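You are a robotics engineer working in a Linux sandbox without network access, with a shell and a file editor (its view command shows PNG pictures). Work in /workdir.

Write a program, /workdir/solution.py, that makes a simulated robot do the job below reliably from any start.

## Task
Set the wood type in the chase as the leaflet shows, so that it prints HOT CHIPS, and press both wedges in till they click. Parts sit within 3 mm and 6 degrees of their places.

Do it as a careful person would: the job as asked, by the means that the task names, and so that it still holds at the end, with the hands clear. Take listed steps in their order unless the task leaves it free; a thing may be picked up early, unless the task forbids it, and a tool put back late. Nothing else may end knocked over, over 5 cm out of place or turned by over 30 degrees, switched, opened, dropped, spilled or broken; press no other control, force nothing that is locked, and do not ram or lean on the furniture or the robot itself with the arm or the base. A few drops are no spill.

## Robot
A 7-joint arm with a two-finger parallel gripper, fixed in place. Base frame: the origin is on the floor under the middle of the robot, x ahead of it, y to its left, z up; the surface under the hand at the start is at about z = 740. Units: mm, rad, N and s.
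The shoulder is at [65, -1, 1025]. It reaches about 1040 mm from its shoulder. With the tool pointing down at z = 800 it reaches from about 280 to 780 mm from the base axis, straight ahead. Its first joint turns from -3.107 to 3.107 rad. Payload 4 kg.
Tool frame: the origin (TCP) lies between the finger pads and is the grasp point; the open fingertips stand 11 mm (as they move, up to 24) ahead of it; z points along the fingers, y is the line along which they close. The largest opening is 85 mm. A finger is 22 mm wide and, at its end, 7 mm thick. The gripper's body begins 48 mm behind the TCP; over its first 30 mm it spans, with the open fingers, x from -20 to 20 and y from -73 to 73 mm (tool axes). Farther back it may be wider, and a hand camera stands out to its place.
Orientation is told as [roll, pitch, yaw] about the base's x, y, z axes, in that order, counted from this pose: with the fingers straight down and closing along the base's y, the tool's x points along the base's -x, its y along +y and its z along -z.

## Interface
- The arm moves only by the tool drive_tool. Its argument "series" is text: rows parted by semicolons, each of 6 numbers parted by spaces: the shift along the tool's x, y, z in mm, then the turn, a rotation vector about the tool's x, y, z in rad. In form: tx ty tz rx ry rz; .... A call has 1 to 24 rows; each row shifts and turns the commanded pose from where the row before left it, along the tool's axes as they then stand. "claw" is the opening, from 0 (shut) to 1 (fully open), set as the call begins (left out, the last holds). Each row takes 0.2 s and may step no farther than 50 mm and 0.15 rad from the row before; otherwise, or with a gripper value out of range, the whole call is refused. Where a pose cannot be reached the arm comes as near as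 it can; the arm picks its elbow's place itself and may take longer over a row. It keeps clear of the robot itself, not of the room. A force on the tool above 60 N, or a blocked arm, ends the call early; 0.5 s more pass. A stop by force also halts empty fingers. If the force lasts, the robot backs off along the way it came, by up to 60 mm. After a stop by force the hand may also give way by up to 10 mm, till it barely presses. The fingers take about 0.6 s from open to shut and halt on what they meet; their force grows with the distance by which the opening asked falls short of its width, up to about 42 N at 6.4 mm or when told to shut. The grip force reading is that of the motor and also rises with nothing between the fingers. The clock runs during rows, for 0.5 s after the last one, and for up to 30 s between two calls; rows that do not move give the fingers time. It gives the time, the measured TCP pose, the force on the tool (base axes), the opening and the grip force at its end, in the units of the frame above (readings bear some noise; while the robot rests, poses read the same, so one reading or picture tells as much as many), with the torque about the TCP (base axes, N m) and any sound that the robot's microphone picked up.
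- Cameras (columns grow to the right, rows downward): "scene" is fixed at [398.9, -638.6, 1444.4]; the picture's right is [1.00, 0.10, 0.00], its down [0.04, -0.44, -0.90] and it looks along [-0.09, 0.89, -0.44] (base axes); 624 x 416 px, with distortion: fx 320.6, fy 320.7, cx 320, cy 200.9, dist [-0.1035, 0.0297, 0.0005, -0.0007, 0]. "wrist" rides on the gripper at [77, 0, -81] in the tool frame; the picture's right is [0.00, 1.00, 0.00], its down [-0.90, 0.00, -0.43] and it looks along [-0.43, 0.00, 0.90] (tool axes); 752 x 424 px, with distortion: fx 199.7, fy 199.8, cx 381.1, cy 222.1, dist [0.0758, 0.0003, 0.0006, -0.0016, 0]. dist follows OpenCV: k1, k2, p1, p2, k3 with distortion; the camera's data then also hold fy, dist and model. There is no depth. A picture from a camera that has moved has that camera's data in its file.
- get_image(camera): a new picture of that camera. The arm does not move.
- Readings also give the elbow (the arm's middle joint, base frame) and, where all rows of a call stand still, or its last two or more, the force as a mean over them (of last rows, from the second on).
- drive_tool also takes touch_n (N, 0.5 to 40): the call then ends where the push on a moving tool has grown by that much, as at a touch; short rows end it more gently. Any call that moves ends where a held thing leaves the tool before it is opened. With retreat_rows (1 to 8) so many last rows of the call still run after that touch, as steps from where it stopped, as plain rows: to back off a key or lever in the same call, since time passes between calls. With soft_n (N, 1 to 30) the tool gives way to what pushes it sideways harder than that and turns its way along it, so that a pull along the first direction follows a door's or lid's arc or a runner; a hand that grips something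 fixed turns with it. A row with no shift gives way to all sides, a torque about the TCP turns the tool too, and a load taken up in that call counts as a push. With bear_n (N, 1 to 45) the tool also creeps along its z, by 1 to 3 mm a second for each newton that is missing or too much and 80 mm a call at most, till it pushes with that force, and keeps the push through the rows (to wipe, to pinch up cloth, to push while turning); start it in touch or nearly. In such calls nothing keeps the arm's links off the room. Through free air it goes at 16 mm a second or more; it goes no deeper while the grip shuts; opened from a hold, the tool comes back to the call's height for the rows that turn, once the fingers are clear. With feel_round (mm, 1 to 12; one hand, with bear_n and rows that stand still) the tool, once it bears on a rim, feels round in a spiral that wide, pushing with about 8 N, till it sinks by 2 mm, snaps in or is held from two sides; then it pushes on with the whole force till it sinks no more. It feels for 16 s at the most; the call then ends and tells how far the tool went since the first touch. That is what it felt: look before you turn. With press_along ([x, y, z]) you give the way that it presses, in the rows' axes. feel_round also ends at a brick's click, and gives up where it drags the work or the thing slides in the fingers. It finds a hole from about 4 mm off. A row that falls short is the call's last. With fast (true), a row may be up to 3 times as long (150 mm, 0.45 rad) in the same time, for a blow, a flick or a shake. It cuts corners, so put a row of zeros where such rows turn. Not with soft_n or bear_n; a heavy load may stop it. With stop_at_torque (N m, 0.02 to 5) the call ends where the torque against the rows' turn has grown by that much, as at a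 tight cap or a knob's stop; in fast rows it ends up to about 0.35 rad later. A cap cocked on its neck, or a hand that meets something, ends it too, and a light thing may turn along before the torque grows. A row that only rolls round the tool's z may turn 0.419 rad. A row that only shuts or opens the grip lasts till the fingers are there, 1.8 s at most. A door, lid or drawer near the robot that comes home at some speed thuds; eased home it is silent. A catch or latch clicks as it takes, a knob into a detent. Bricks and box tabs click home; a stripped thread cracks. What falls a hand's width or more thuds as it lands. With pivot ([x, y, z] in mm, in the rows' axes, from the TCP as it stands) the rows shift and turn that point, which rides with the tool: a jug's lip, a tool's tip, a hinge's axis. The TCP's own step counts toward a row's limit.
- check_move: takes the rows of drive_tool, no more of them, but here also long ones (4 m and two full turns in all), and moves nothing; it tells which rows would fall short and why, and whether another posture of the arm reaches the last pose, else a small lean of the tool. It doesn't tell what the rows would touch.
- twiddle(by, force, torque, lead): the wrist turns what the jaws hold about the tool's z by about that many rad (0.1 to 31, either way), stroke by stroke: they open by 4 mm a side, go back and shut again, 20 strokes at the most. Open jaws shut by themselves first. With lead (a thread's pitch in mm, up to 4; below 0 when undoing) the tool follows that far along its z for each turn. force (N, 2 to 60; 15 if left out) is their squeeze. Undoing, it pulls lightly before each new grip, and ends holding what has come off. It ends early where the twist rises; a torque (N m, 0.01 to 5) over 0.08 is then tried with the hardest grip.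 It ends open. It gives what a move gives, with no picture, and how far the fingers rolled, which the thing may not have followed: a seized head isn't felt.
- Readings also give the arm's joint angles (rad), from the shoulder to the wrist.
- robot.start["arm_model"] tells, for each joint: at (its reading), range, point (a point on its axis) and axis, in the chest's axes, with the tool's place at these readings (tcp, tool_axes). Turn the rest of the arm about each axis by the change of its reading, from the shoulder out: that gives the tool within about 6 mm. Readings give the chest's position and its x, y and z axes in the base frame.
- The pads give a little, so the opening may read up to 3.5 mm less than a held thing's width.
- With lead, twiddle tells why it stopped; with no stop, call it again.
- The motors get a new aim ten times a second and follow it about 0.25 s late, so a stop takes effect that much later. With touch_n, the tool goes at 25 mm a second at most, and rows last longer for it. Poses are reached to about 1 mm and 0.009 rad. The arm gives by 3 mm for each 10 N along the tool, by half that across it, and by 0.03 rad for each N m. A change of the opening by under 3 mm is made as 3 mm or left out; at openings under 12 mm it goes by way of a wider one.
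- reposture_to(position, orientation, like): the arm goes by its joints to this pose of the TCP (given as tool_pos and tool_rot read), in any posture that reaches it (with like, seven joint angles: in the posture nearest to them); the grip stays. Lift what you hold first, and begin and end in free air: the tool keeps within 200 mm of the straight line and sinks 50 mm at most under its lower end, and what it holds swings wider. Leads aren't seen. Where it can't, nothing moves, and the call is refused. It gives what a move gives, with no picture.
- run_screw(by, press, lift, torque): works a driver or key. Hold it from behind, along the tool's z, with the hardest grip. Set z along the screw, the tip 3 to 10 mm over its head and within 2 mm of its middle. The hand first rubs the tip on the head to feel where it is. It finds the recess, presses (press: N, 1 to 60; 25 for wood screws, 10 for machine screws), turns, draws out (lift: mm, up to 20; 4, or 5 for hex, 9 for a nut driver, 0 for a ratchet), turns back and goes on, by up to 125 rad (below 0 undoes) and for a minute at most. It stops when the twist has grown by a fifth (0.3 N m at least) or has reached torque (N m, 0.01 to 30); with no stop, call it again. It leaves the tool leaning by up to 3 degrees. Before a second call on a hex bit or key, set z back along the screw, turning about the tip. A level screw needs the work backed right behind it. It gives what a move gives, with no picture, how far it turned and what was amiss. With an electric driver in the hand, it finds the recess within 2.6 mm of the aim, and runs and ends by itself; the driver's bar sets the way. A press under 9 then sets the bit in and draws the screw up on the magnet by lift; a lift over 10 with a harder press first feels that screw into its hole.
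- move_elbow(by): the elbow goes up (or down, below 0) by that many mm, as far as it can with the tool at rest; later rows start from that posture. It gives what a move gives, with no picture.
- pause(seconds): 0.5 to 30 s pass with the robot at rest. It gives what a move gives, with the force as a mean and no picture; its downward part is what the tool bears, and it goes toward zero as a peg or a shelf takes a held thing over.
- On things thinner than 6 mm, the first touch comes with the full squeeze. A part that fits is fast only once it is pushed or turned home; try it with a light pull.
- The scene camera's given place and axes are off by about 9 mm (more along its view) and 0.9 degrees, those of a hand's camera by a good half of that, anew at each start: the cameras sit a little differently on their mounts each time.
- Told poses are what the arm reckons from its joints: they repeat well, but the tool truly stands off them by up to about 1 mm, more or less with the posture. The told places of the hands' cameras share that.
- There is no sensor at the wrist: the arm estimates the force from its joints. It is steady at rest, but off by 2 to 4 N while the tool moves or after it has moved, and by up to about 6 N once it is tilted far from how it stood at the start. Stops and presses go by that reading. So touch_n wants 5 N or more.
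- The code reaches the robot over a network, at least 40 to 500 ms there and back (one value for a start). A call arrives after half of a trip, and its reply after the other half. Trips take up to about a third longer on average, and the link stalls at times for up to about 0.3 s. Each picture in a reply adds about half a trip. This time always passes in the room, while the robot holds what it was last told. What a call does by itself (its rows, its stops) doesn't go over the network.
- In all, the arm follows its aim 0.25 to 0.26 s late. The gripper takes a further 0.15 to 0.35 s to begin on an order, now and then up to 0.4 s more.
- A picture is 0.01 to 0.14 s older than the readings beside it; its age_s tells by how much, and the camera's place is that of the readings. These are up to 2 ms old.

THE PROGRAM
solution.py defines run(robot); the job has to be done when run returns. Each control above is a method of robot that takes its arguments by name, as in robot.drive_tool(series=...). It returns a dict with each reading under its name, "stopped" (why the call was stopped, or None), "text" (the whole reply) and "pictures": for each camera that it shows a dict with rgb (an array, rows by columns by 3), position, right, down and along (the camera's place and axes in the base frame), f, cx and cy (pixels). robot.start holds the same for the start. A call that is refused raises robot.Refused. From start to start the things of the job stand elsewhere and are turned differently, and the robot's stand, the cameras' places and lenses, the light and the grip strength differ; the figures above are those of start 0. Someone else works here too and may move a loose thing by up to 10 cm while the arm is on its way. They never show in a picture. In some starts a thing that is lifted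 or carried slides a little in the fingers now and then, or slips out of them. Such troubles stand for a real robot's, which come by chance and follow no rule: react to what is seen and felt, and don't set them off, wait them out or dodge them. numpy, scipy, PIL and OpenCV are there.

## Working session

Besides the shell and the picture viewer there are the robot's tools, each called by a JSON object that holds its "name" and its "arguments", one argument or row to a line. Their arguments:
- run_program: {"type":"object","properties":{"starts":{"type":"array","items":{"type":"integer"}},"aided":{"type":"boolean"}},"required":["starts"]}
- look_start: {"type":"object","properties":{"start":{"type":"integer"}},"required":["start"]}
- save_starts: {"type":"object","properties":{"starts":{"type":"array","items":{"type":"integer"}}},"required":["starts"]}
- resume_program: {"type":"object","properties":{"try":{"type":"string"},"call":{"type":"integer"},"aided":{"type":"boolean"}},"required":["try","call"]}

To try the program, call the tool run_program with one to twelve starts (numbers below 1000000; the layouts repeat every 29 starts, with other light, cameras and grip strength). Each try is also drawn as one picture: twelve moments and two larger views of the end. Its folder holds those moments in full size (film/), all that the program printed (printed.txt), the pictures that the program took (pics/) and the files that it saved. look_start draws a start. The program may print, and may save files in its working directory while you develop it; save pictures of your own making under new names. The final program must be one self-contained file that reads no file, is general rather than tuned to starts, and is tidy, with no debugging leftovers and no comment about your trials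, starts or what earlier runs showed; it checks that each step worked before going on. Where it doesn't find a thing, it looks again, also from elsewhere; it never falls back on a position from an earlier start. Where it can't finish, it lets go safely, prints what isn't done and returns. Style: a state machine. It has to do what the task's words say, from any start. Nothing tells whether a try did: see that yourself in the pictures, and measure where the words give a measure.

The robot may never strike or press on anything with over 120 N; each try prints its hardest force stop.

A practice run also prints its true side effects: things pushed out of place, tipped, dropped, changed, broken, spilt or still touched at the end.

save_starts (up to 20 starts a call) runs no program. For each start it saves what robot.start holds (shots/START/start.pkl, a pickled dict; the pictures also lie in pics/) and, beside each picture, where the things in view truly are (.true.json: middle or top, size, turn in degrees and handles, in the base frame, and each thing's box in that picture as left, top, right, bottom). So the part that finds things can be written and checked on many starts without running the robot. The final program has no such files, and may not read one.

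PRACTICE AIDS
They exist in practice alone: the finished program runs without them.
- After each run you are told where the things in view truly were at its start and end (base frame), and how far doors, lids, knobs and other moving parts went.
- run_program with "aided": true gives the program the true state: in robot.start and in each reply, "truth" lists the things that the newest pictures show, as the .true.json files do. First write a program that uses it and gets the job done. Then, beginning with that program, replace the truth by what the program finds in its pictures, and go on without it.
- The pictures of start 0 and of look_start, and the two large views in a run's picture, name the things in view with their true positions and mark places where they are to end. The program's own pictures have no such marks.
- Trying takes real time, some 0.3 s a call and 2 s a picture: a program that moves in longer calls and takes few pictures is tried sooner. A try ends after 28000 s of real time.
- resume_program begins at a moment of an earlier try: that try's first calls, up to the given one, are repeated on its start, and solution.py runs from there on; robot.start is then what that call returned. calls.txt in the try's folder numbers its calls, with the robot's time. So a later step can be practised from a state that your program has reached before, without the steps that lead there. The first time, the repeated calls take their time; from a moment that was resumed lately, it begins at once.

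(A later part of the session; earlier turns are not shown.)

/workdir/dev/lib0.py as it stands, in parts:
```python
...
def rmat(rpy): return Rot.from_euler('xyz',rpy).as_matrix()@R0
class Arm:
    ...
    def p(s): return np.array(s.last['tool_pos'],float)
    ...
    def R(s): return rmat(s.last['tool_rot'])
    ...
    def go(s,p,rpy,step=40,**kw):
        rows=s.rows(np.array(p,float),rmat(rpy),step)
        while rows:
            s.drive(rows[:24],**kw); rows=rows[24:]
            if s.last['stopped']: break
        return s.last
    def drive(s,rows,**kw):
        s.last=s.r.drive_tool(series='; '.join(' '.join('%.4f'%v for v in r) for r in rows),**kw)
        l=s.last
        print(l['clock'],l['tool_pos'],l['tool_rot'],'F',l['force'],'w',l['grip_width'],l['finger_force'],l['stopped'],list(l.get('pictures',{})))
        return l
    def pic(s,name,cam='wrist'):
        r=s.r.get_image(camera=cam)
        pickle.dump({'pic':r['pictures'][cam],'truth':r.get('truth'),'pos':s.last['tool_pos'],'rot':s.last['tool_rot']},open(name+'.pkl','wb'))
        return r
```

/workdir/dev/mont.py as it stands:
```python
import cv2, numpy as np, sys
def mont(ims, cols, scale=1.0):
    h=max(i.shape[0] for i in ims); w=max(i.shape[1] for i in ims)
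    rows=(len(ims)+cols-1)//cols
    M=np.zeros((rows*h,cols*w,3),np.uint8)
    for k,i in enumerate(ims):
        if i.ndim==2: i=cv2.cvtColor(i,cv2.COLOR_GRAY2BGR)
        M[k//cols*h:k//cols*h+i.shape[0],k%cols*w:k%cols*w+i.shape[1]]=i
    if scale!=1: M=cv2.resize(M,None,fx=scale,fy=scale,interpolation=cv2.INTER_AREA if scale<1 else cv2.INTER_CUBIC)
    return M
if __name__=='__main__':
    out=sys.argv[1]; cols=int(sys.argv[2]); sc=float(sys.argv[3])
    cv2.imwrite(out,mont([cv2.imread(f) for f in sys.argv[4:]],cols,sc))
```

View /workdir/dev/m1.png

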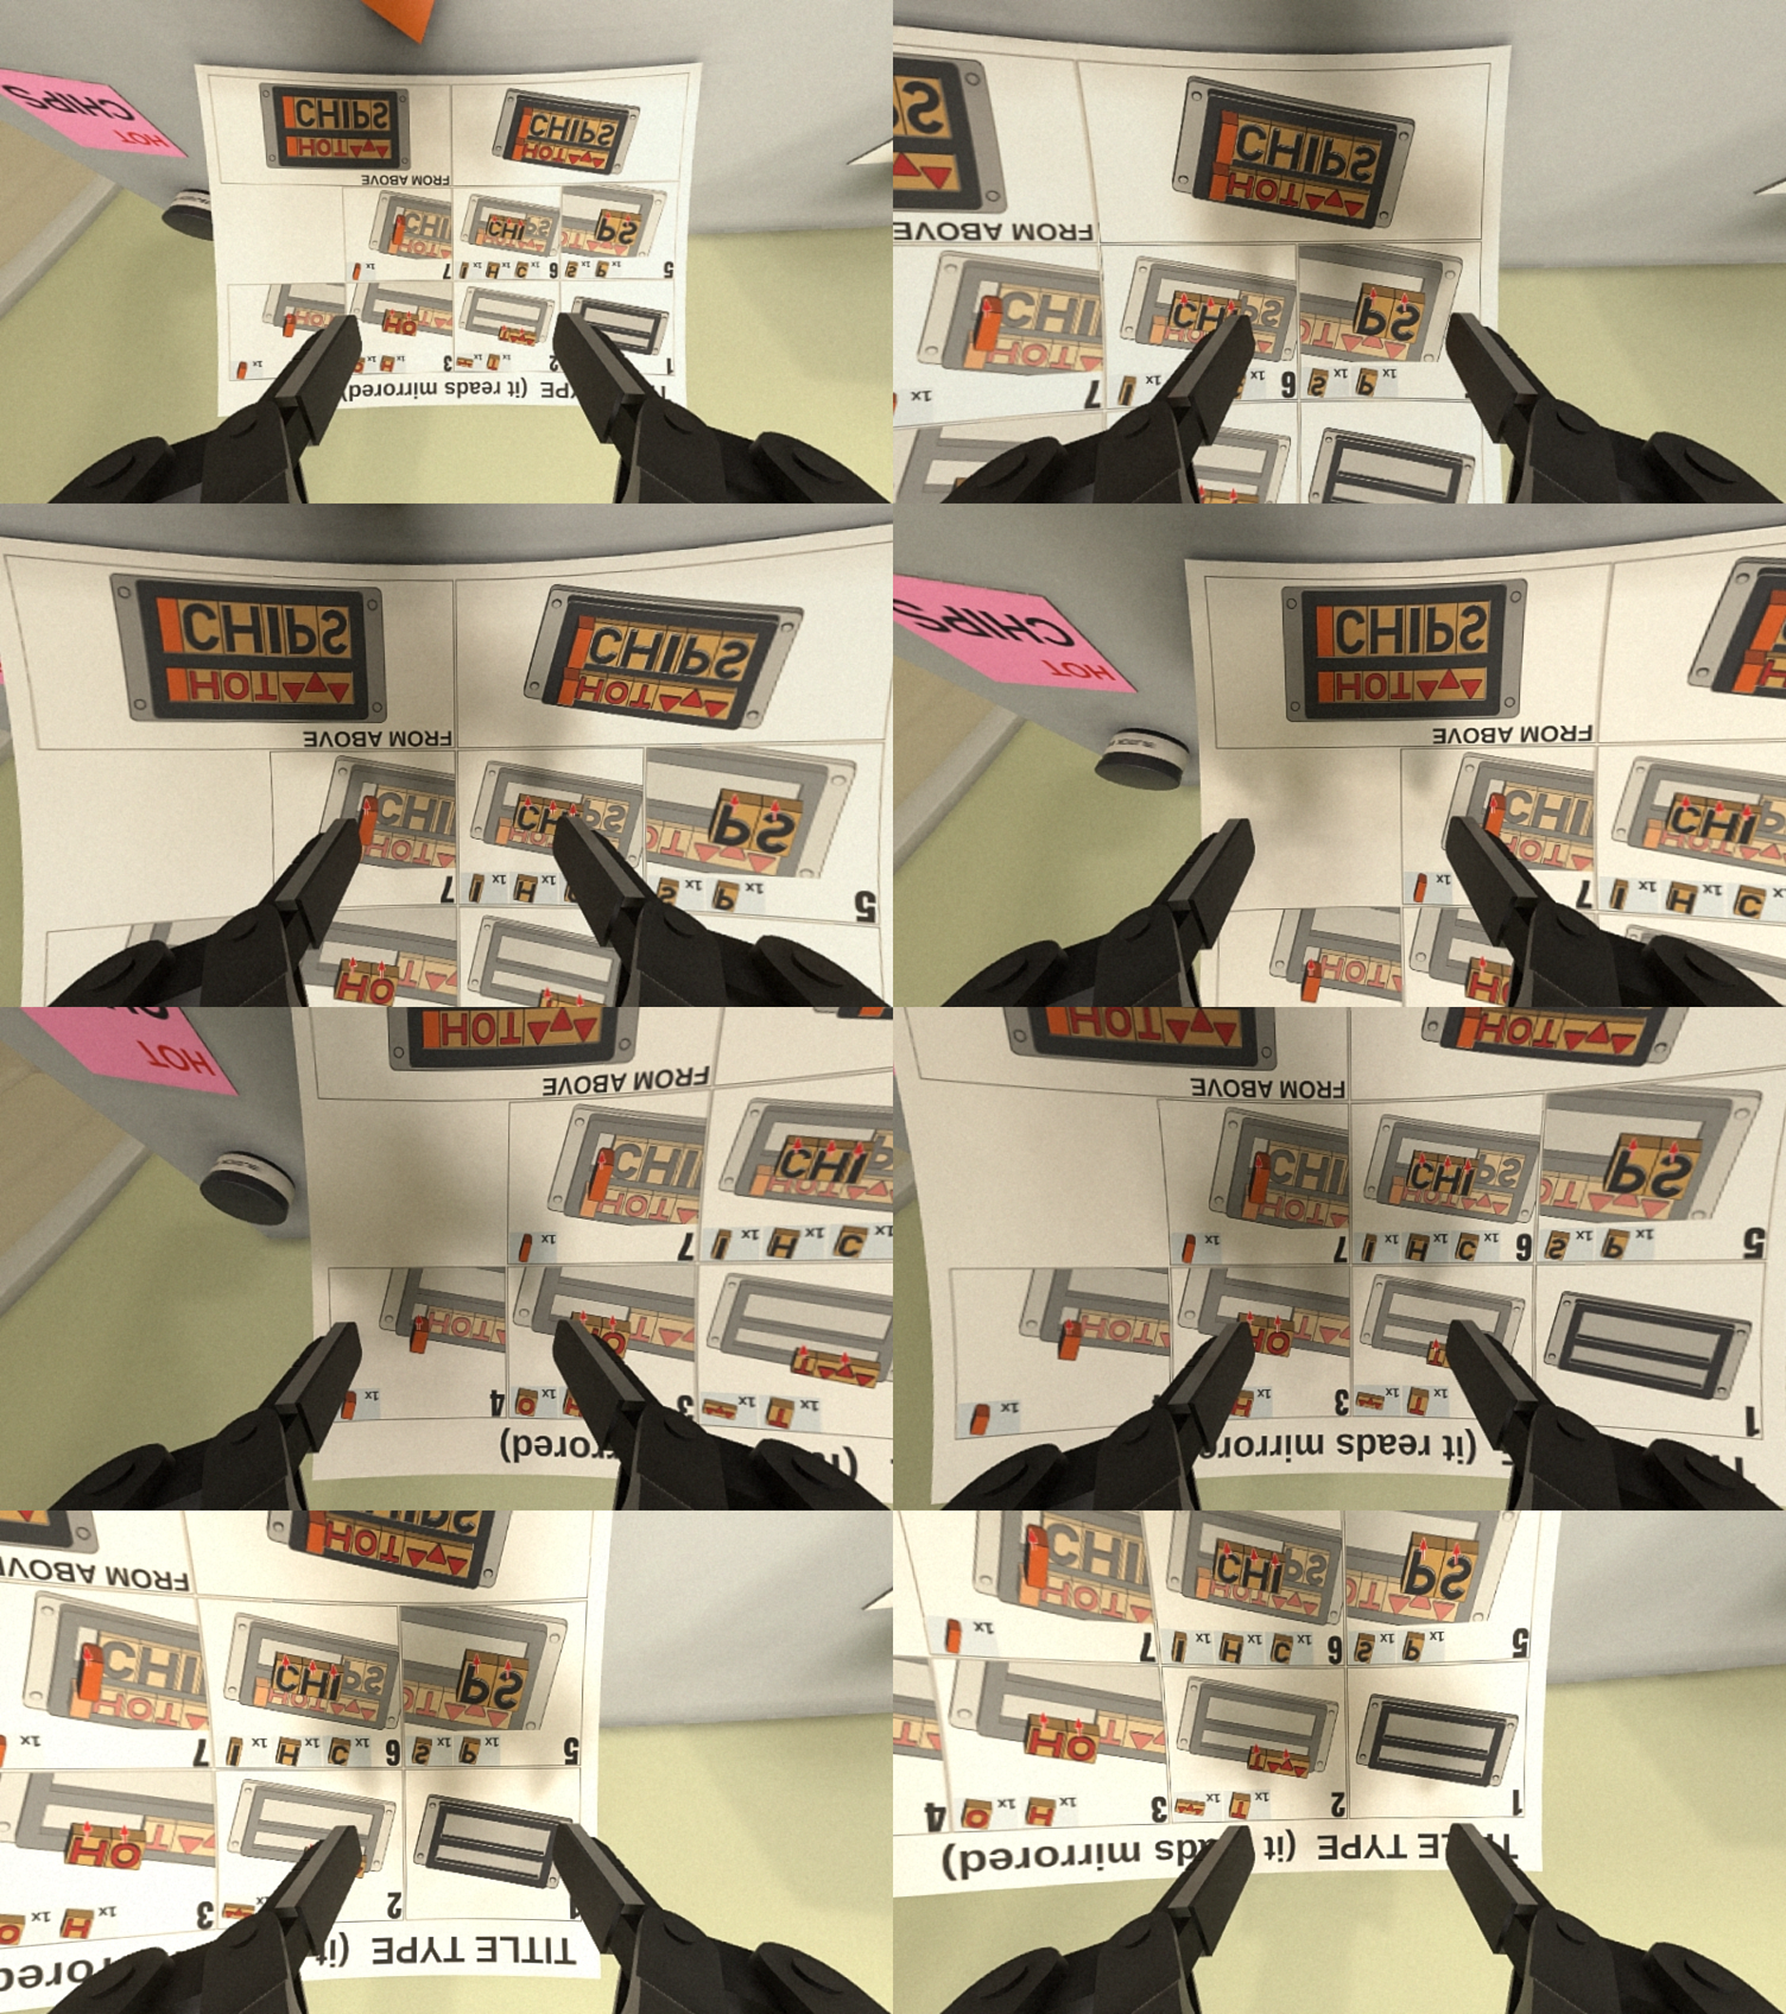

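View /workdir/runs/004_start6/film.png

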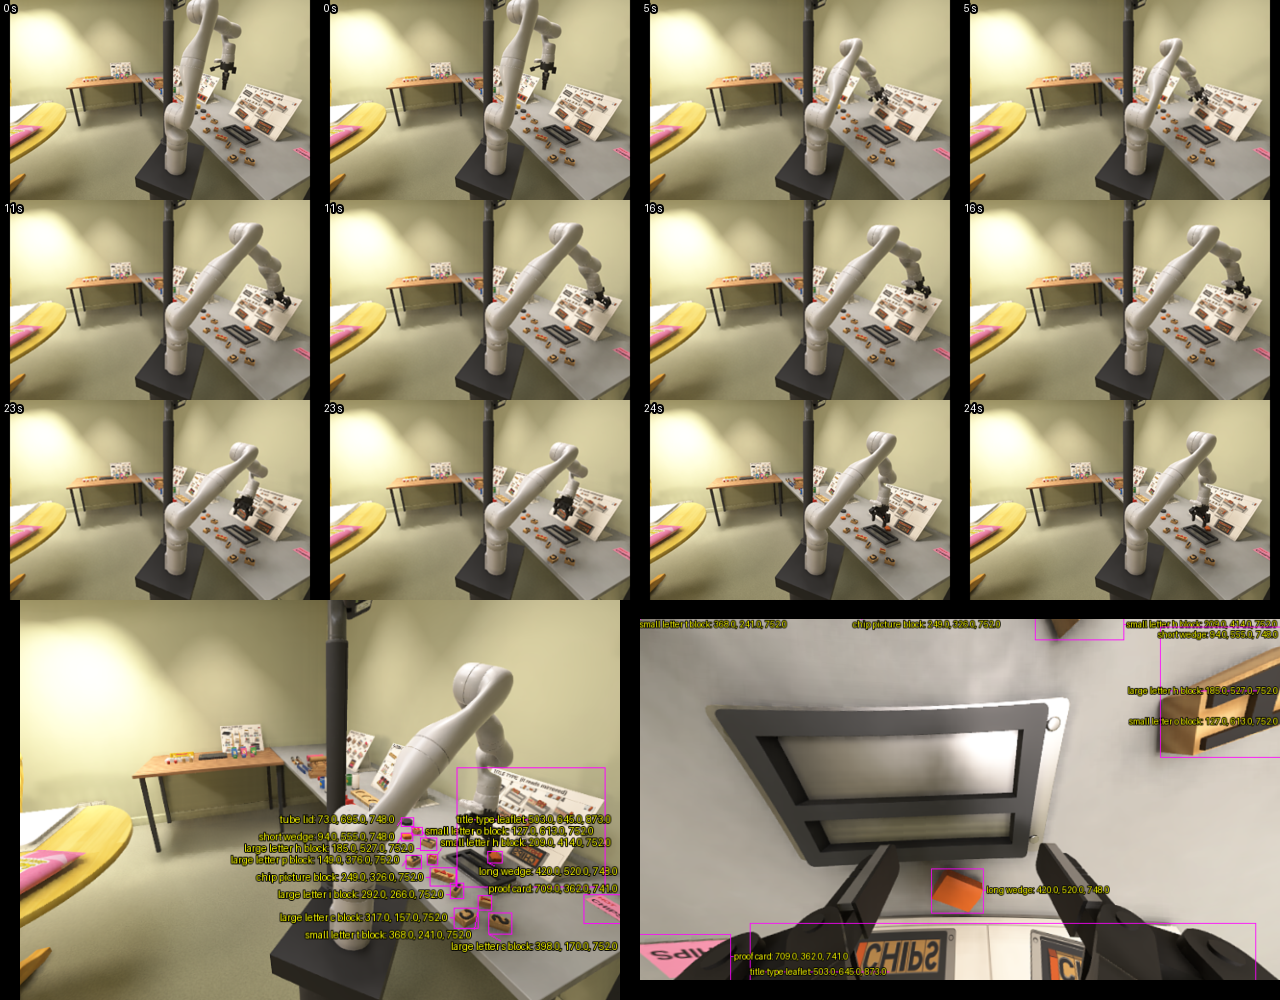

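```bash
cd /workdir; cat > dev/cam.py <<'E'
import numpy as np, cv2, pickle
class Cam:
    def __init__(s,p):
        s.rgb=p['rgb']; s.pos=np.array(p['position'],float)
        s.R=np.array([p['right'],p['down'],p['along']],float)
        s.f=np.array([p['f'],p.get('fy',p['f'])]); s.c=np.array([p['cx'],p['cy']]); s.d=np.array(p.get('dist',[0]*5),float)
    def proj(s,P):
        q=(np.asarray(P,float)-s.pos)@s.R.T
        z=np.maximum(q[...,2],1e-3); x=q[...,0]/z; y=q[...,1]/z
        r2=x*x+y*y; k1,k2,p1,p2,k3=s.d; g=1+r2*(k1+r2*(k2+r2*k3))
        return np.stack([x*g+2*p1*x*y+p2*(r2+2*x*x),y*g+p1*(r2+2*y*y)+2*p2*x*y],-1)*s.f+s.c
    def plane(s,o,a,b,w,h,res):
        i,j=np.meshgrid((np.arange(int(w/res))+.5)*res-w/2,(np.arange(int(h/res))+.5)*res-h/2)
        uv=s.proj(np.array(o)+i[...,None]*a+j[...,None]*b).astype(np.float32)
        return cv2.remap(s.rgb,uv[...,0],uv[...,1],cv2.INTER_CUBIC)
def load(f):
    d=pickle.load(open(f,'rb')); c=Cam(d['pic']); c.d_=d; return c
E
cd dev; python3 - <<'E'
from cam import *
from mont import mont
yaw=np.radians(43); u=np.array([np.cos(yaw),np.sin(yaw),0]); v=np.array([u[1],-u[0],0])
c=np.array([503,645,873.])-u*30
dn=-(u*np.cos(1.1)+np.array([0,0,np.sin(1.1)]))
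ims=[]
for k,(du,dv,w,h) in {2:(90,0,420,150),8:(-40,100,260,200),7:(-40,-100,260,200)}.items():
    cam=load(f'../runs/004_start6/leaf{k}.pkl')
    ims.append(cam.plane(c+dn*du+v*dv,v,dn,w,h,0.28)[...,::-1])
cv2.imwrite('m1.png',np.vstack([mont(ims[:1],1)[:, :1500],mont([ims[2],ims[1]],2,1500/1856)[:, :1500]]))
ims=[load(f'../runs/004_start6/{k}.pkl').rgb[::-1,::-1,::-1] for k in ('top','c1','c2','c3')]
cv2.imwrite('m2.png',mont(ims,2,1.25))
E
```

```text
Traceback (most recent call last):
  File "<stdin>", line 10, in <module>
ValueError: all the input array dimensions except for the concatenation axis must match exactly, but along dimension 1, the array at index 0 has size 1499 and the array at index 1 has size 1500
```

View /workdir/dev/m1.png

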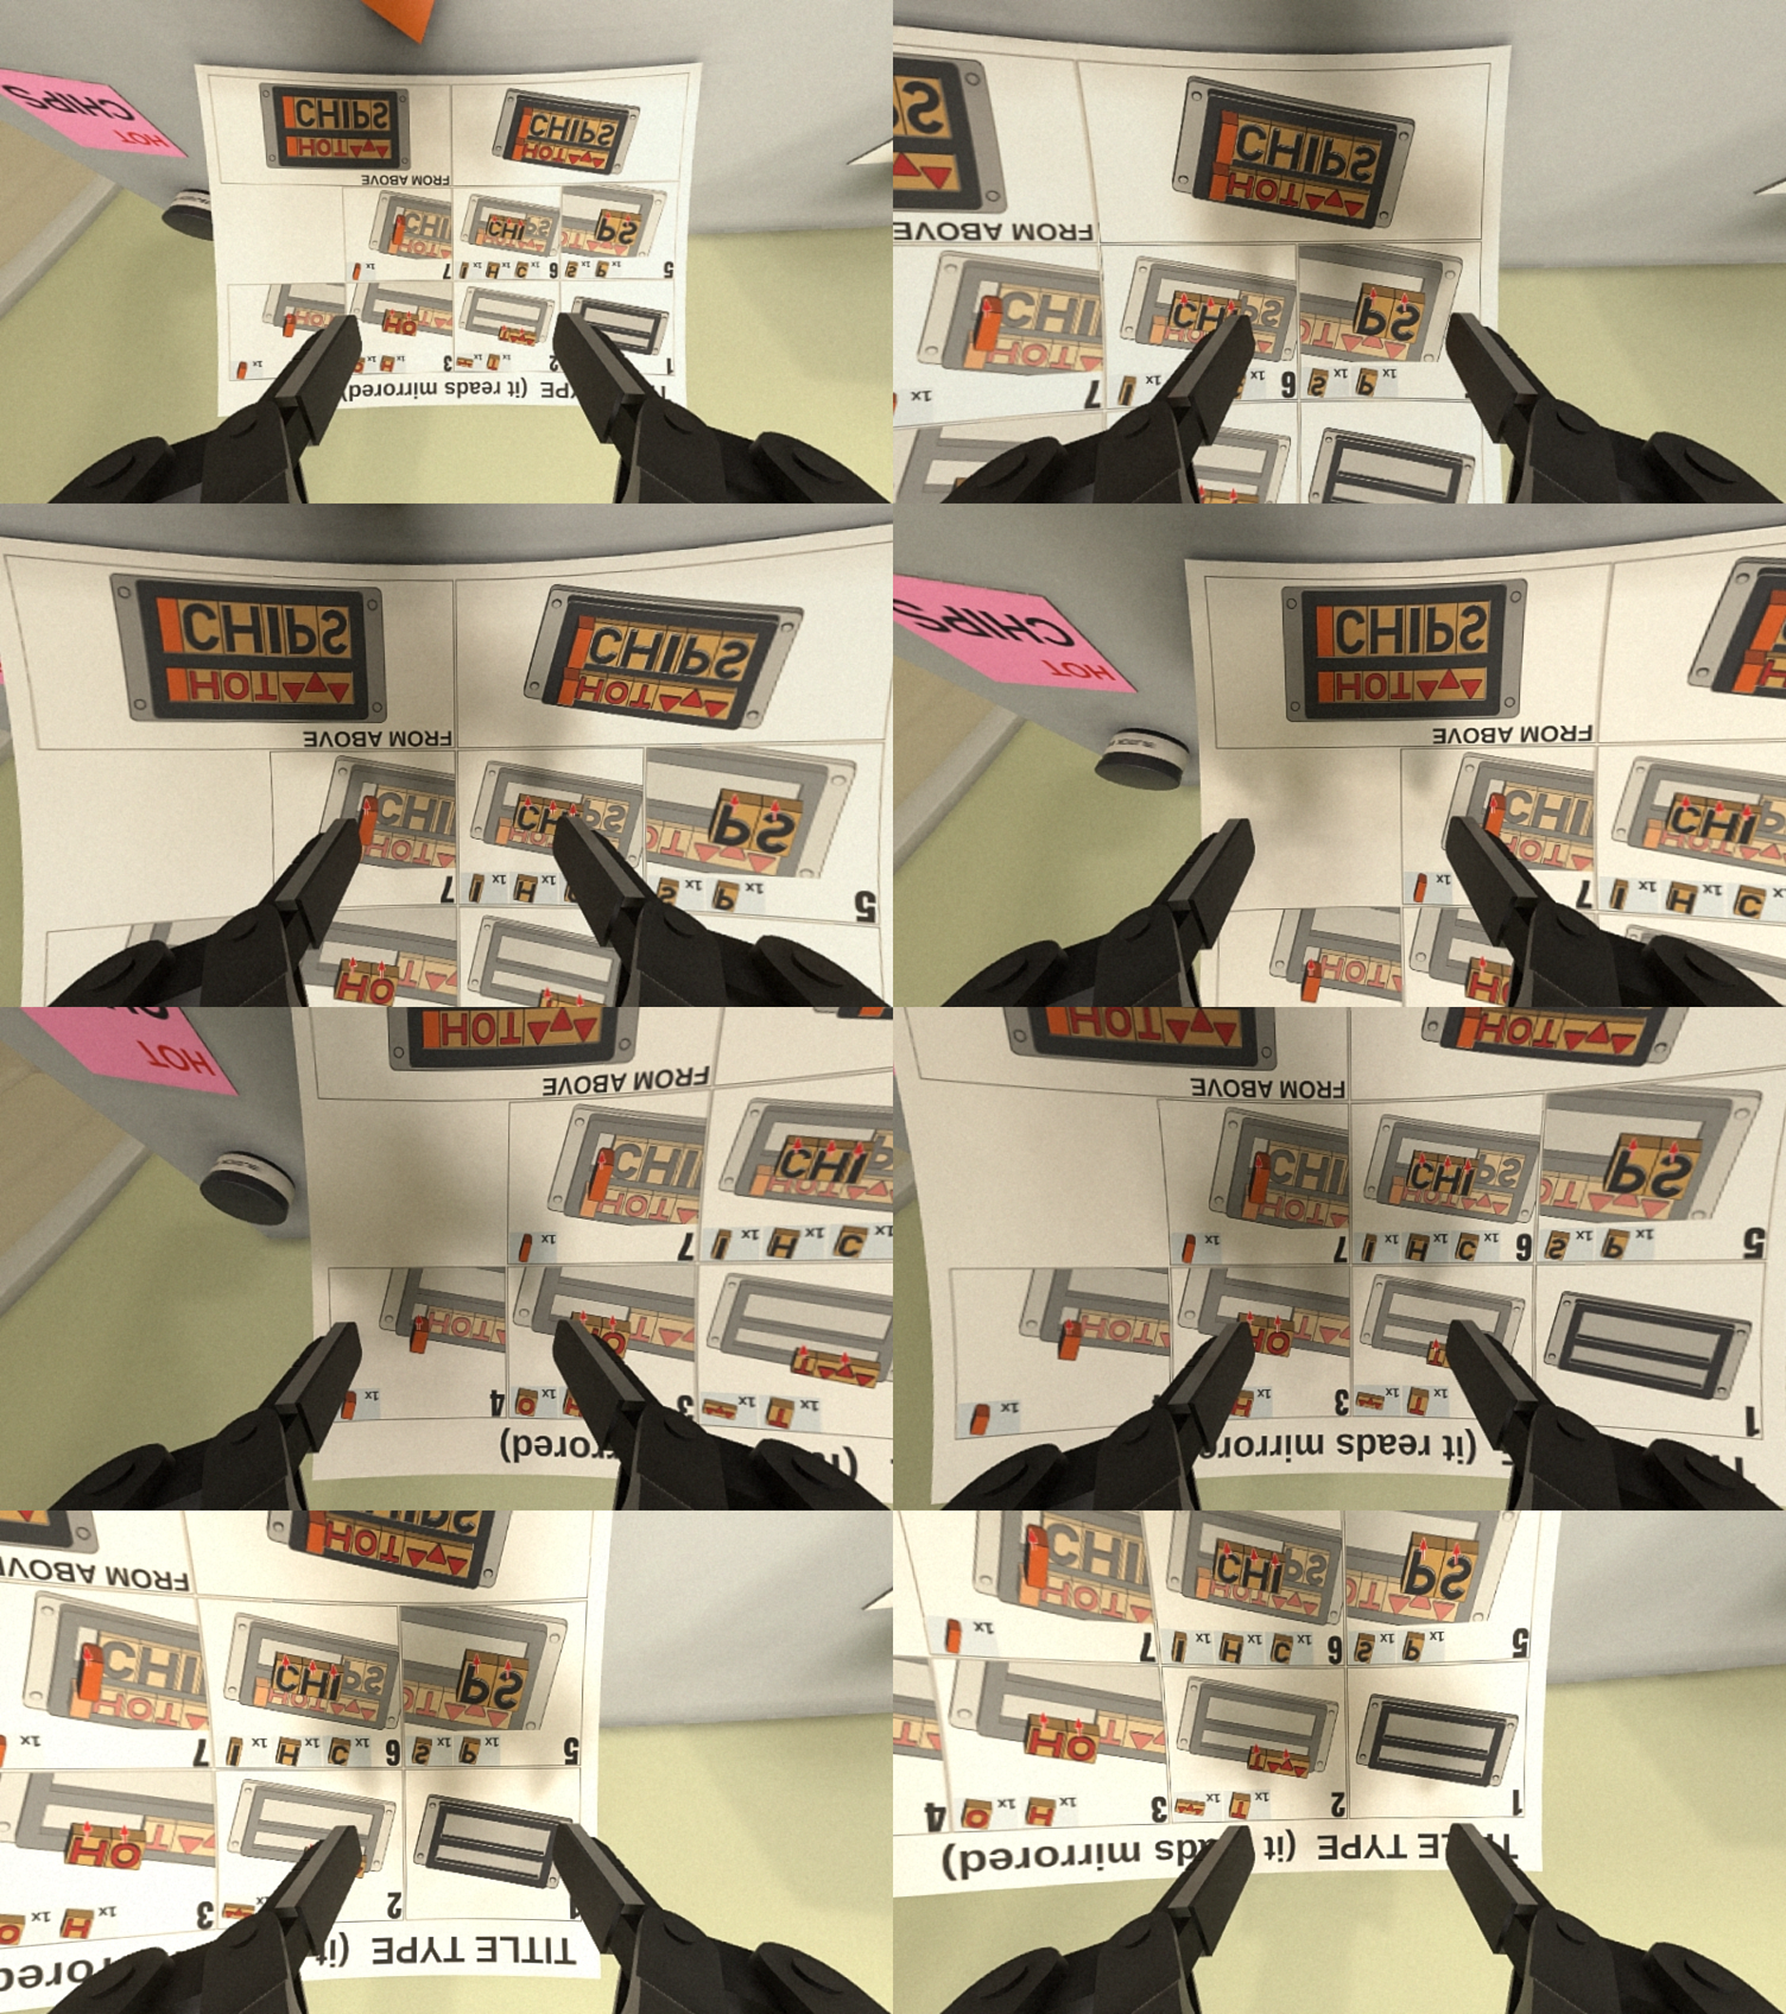

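View /workdir/dev/m2.png

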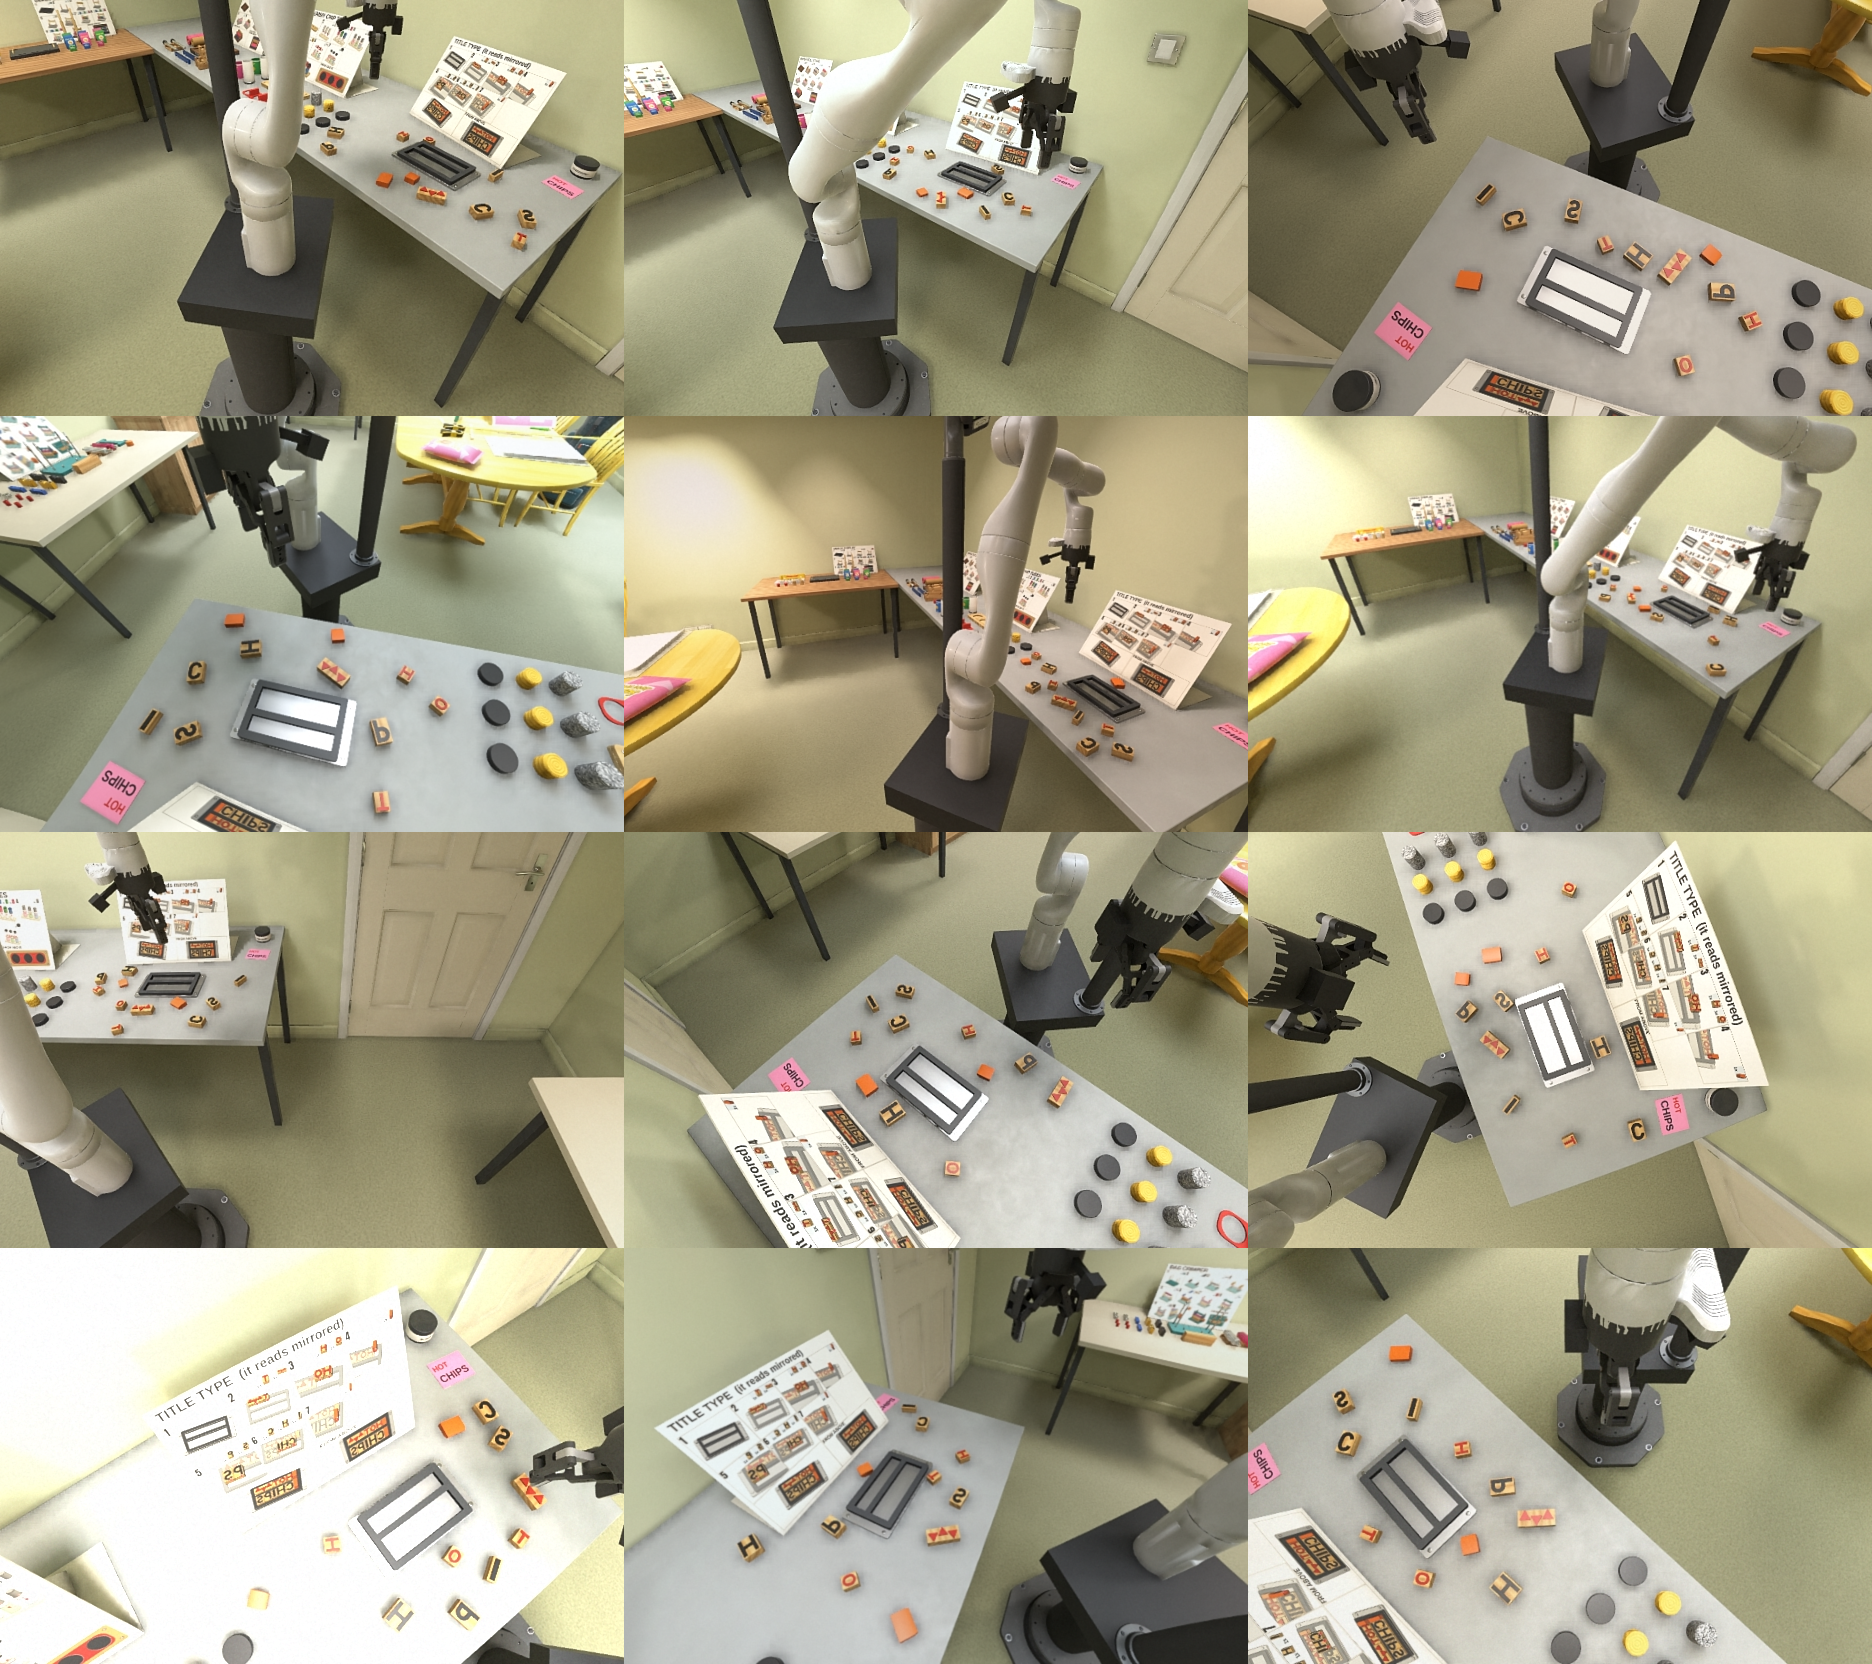

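```bash
cd /workdir/dev; python3 - <<'E'
from cam import *
from mont import mont
yaw=np.radians(43); u=np.array([np.cos(yaw),np.sin(yaw),0]); v=np.array([u[1],-u[0],0])
c=np.array([503,645,873.])-u*30
dn=-(u*np.cos(1.1)+np.array([0,0,np.sin(1.1)]))
ims=[]
for k,(du,dv,w,h) in {2:(90,0,420,150),8:(-40,100,260,200),7:(-40,-100,260,200)}.items():
    cam=load(f'../runs/004_start6/leaf{k}.pkl')
    ims.append(cam.plane(c+dn*du+v*dv,v,dn,w,h,0.28)[...,::-1])
cv2.imwrite('m1.png',np.vstack([mont(ims[:1],1)[:, :1490],mont([ims[2],ims[1]],2,1500/1856)[:, :1490]]))
ims=[load(f'../runs/004_start6/{k}.pkl').rgb[::-1,::-1,::-1] for k in ('top','c1','c2','c3')]
cv2.imwrite('m2.png',mont(ims,2,1.0))
print('ok')
E
```

```text
ok
```

View /workdir/dev/m1.png

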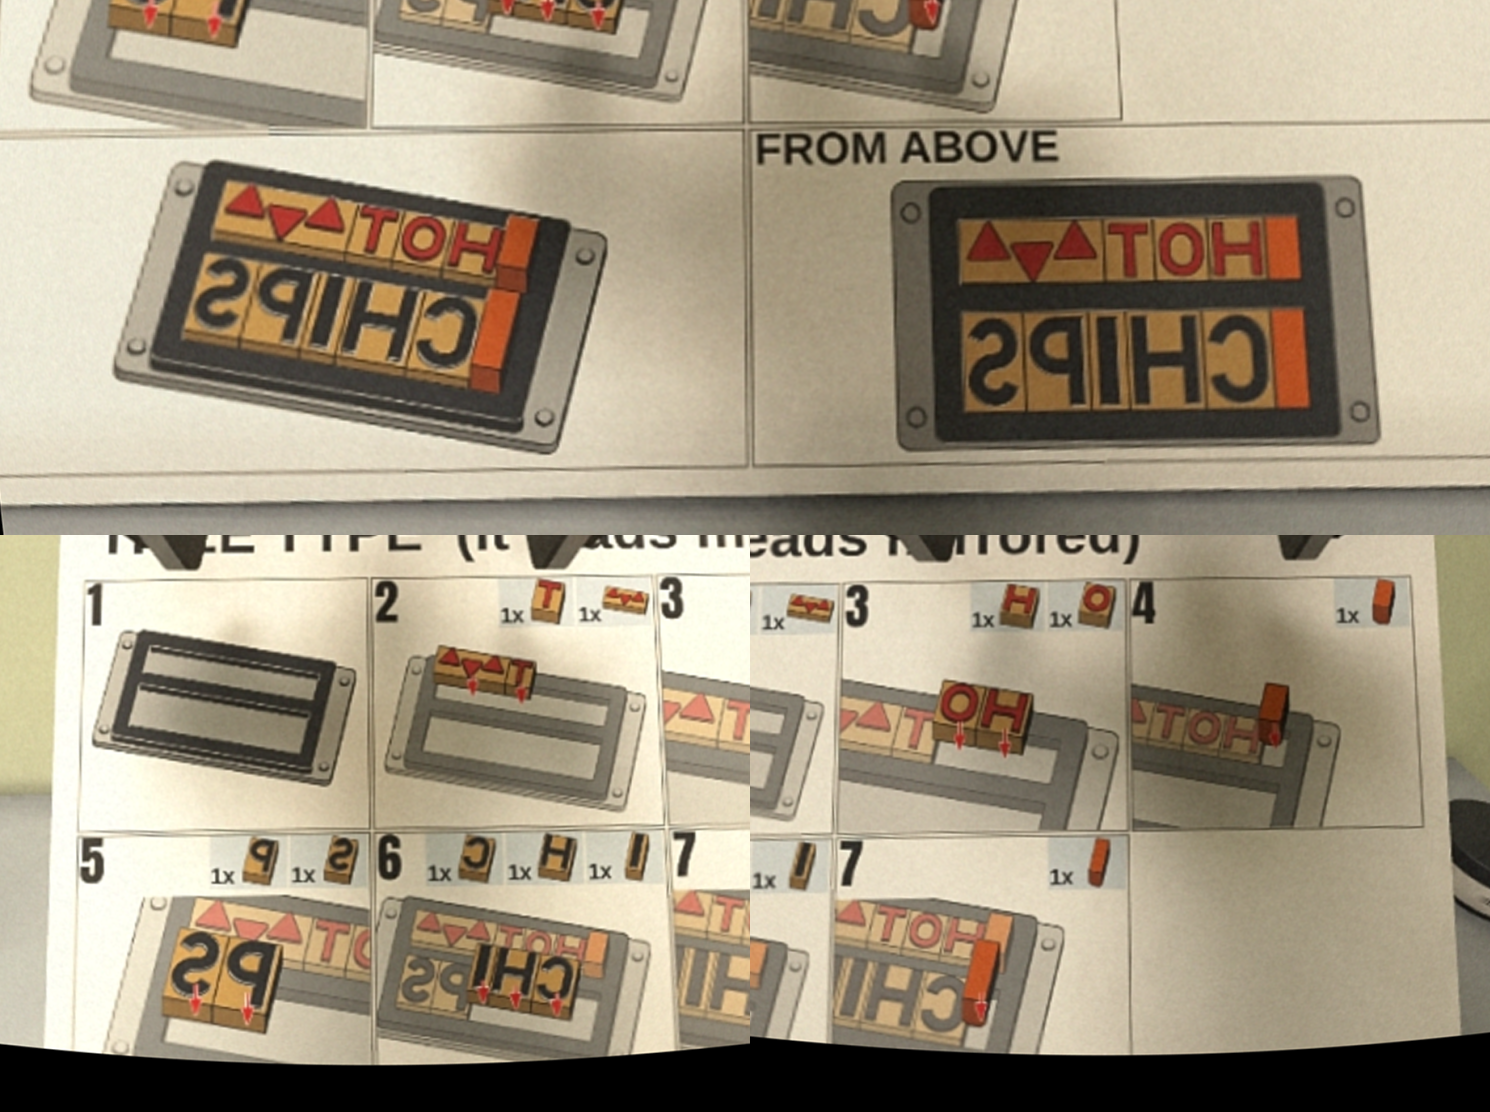

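View /workdir/dev/m2.png

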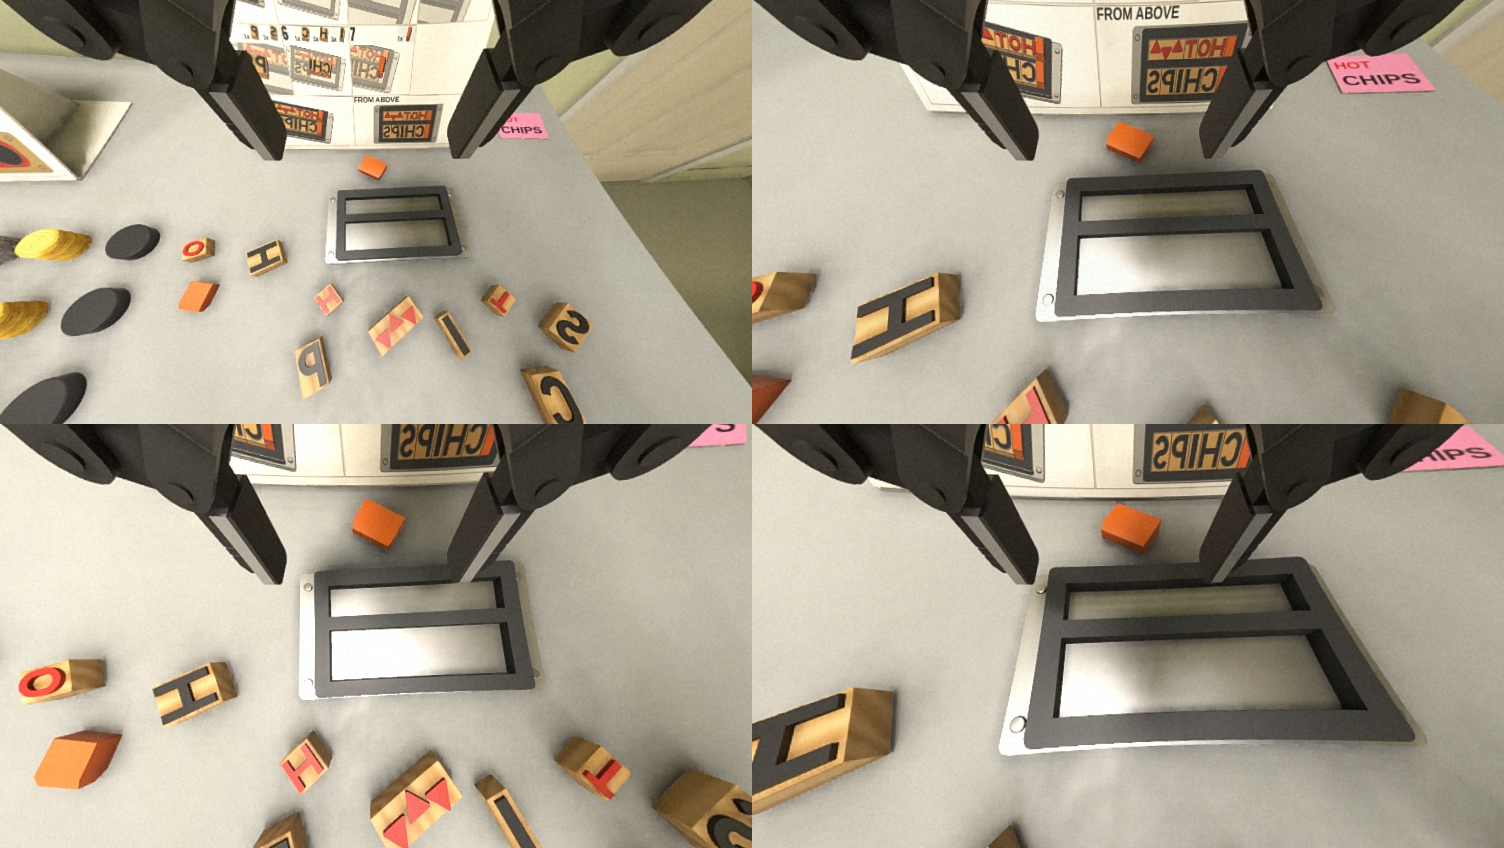

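```bash
cd /workdir; cat dev/lib0.py > solution.py; cat >> solution.py <<'E'
def run(robot):
    a=Arm(robot)
    T={t['name']:t for t in robot.start['truth']}
    def view(name,target,yaw,h,pitch=0.,ahead=0.):
        yaw=np.radians(yaw)
        R=rmat([0,pitch,yaw]); look=R@np.array([-.43+ahead,0,.9]); look/=np.linalg.norm(look)
        cam=np.array(target)+look*h/look[2]
        p=cam-R@np.array([77,0,-81.])
        cur=a.yaw
        n=int(abs(yaw-cur)/2)+1; p0=a.p
        for i in range(1,n+1):
            a.go(p0+(p-p0)*i/n,[0,pitch,cur+(yaw-cur)*i/n])
        a.yaw=yaw
        a.pic(name)
    a.yaw=0
    ch=[345,440,755]
    a.go([340,440,900],[0,0,0])
    k=0
    for yaw,h,pitch,ah in [(40,220,0,.2),(0,150,0,.2),(-47,150,0,.2),(-47,200,.3,.2),(-47,140,-.3,.2),(-90,170,0,.2),(-137,150,0,.2),(-137,260,.3,.2),(-180,170,0,.2),(-227,150,0,.2),(-227,200,.3,.2),(-227,140,-.3,.2),(-270,170,0,.2)]:
        view('ch%d'%k,ch,yaw,h,pitch,ah); k+=1
    a.go([340,440,900],[0,0,np.radians(-270)])
    t=T['short wedge']; c=t['centre']
    for k,y in enumerate([-238,-148,-58,32]):
        view('sw%d'%k,c,y,112,0,0.05)
    for n,t in T.items():
        if 'block' in n:
            a.go(a.p*[1,1,0]+[0,0,830],[0,0,a.yaw])
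            az=np.degrees(np.arctan2(t['centre'][1],t['centre'][0]-60))
            for k,y in enumerate([t['yaw']+90,t['yaw']-90]):
                y=az-(az-y)%360
                if y>az-15: y=az-15
                if y<az-345: y=az-345
                view(n.replace(' ','_')+str(k),np.array(t['centre'])+[0,0,11],y,100,0.3,0.2)
    a.go(a.p*[1,1,0]+[0,0,900],[0,0,a.yaw])
    view('x',[340,440,755],-47,200)
    for w in (0.8,0.6,0.4,0.2,0.0):
        a.drive([np.zeros(6)],claw=w); a.pic('f%d'%(w*100))
    print('small')
    for i in range(3): a.drive([np.zeros(6)])
    for i in range(8): a.drive([[0,0.2,0,0,0,0]])
    for i in range(8): a.drive([[0,-0.2,0,0,0,0]])
    for i in range(5): a.drive([[0,0,0,0,0,0.003]])
    for i in range(5): a.drive([[0,0,0,0.003,0,0]])
E
```

```text
(no output)
```

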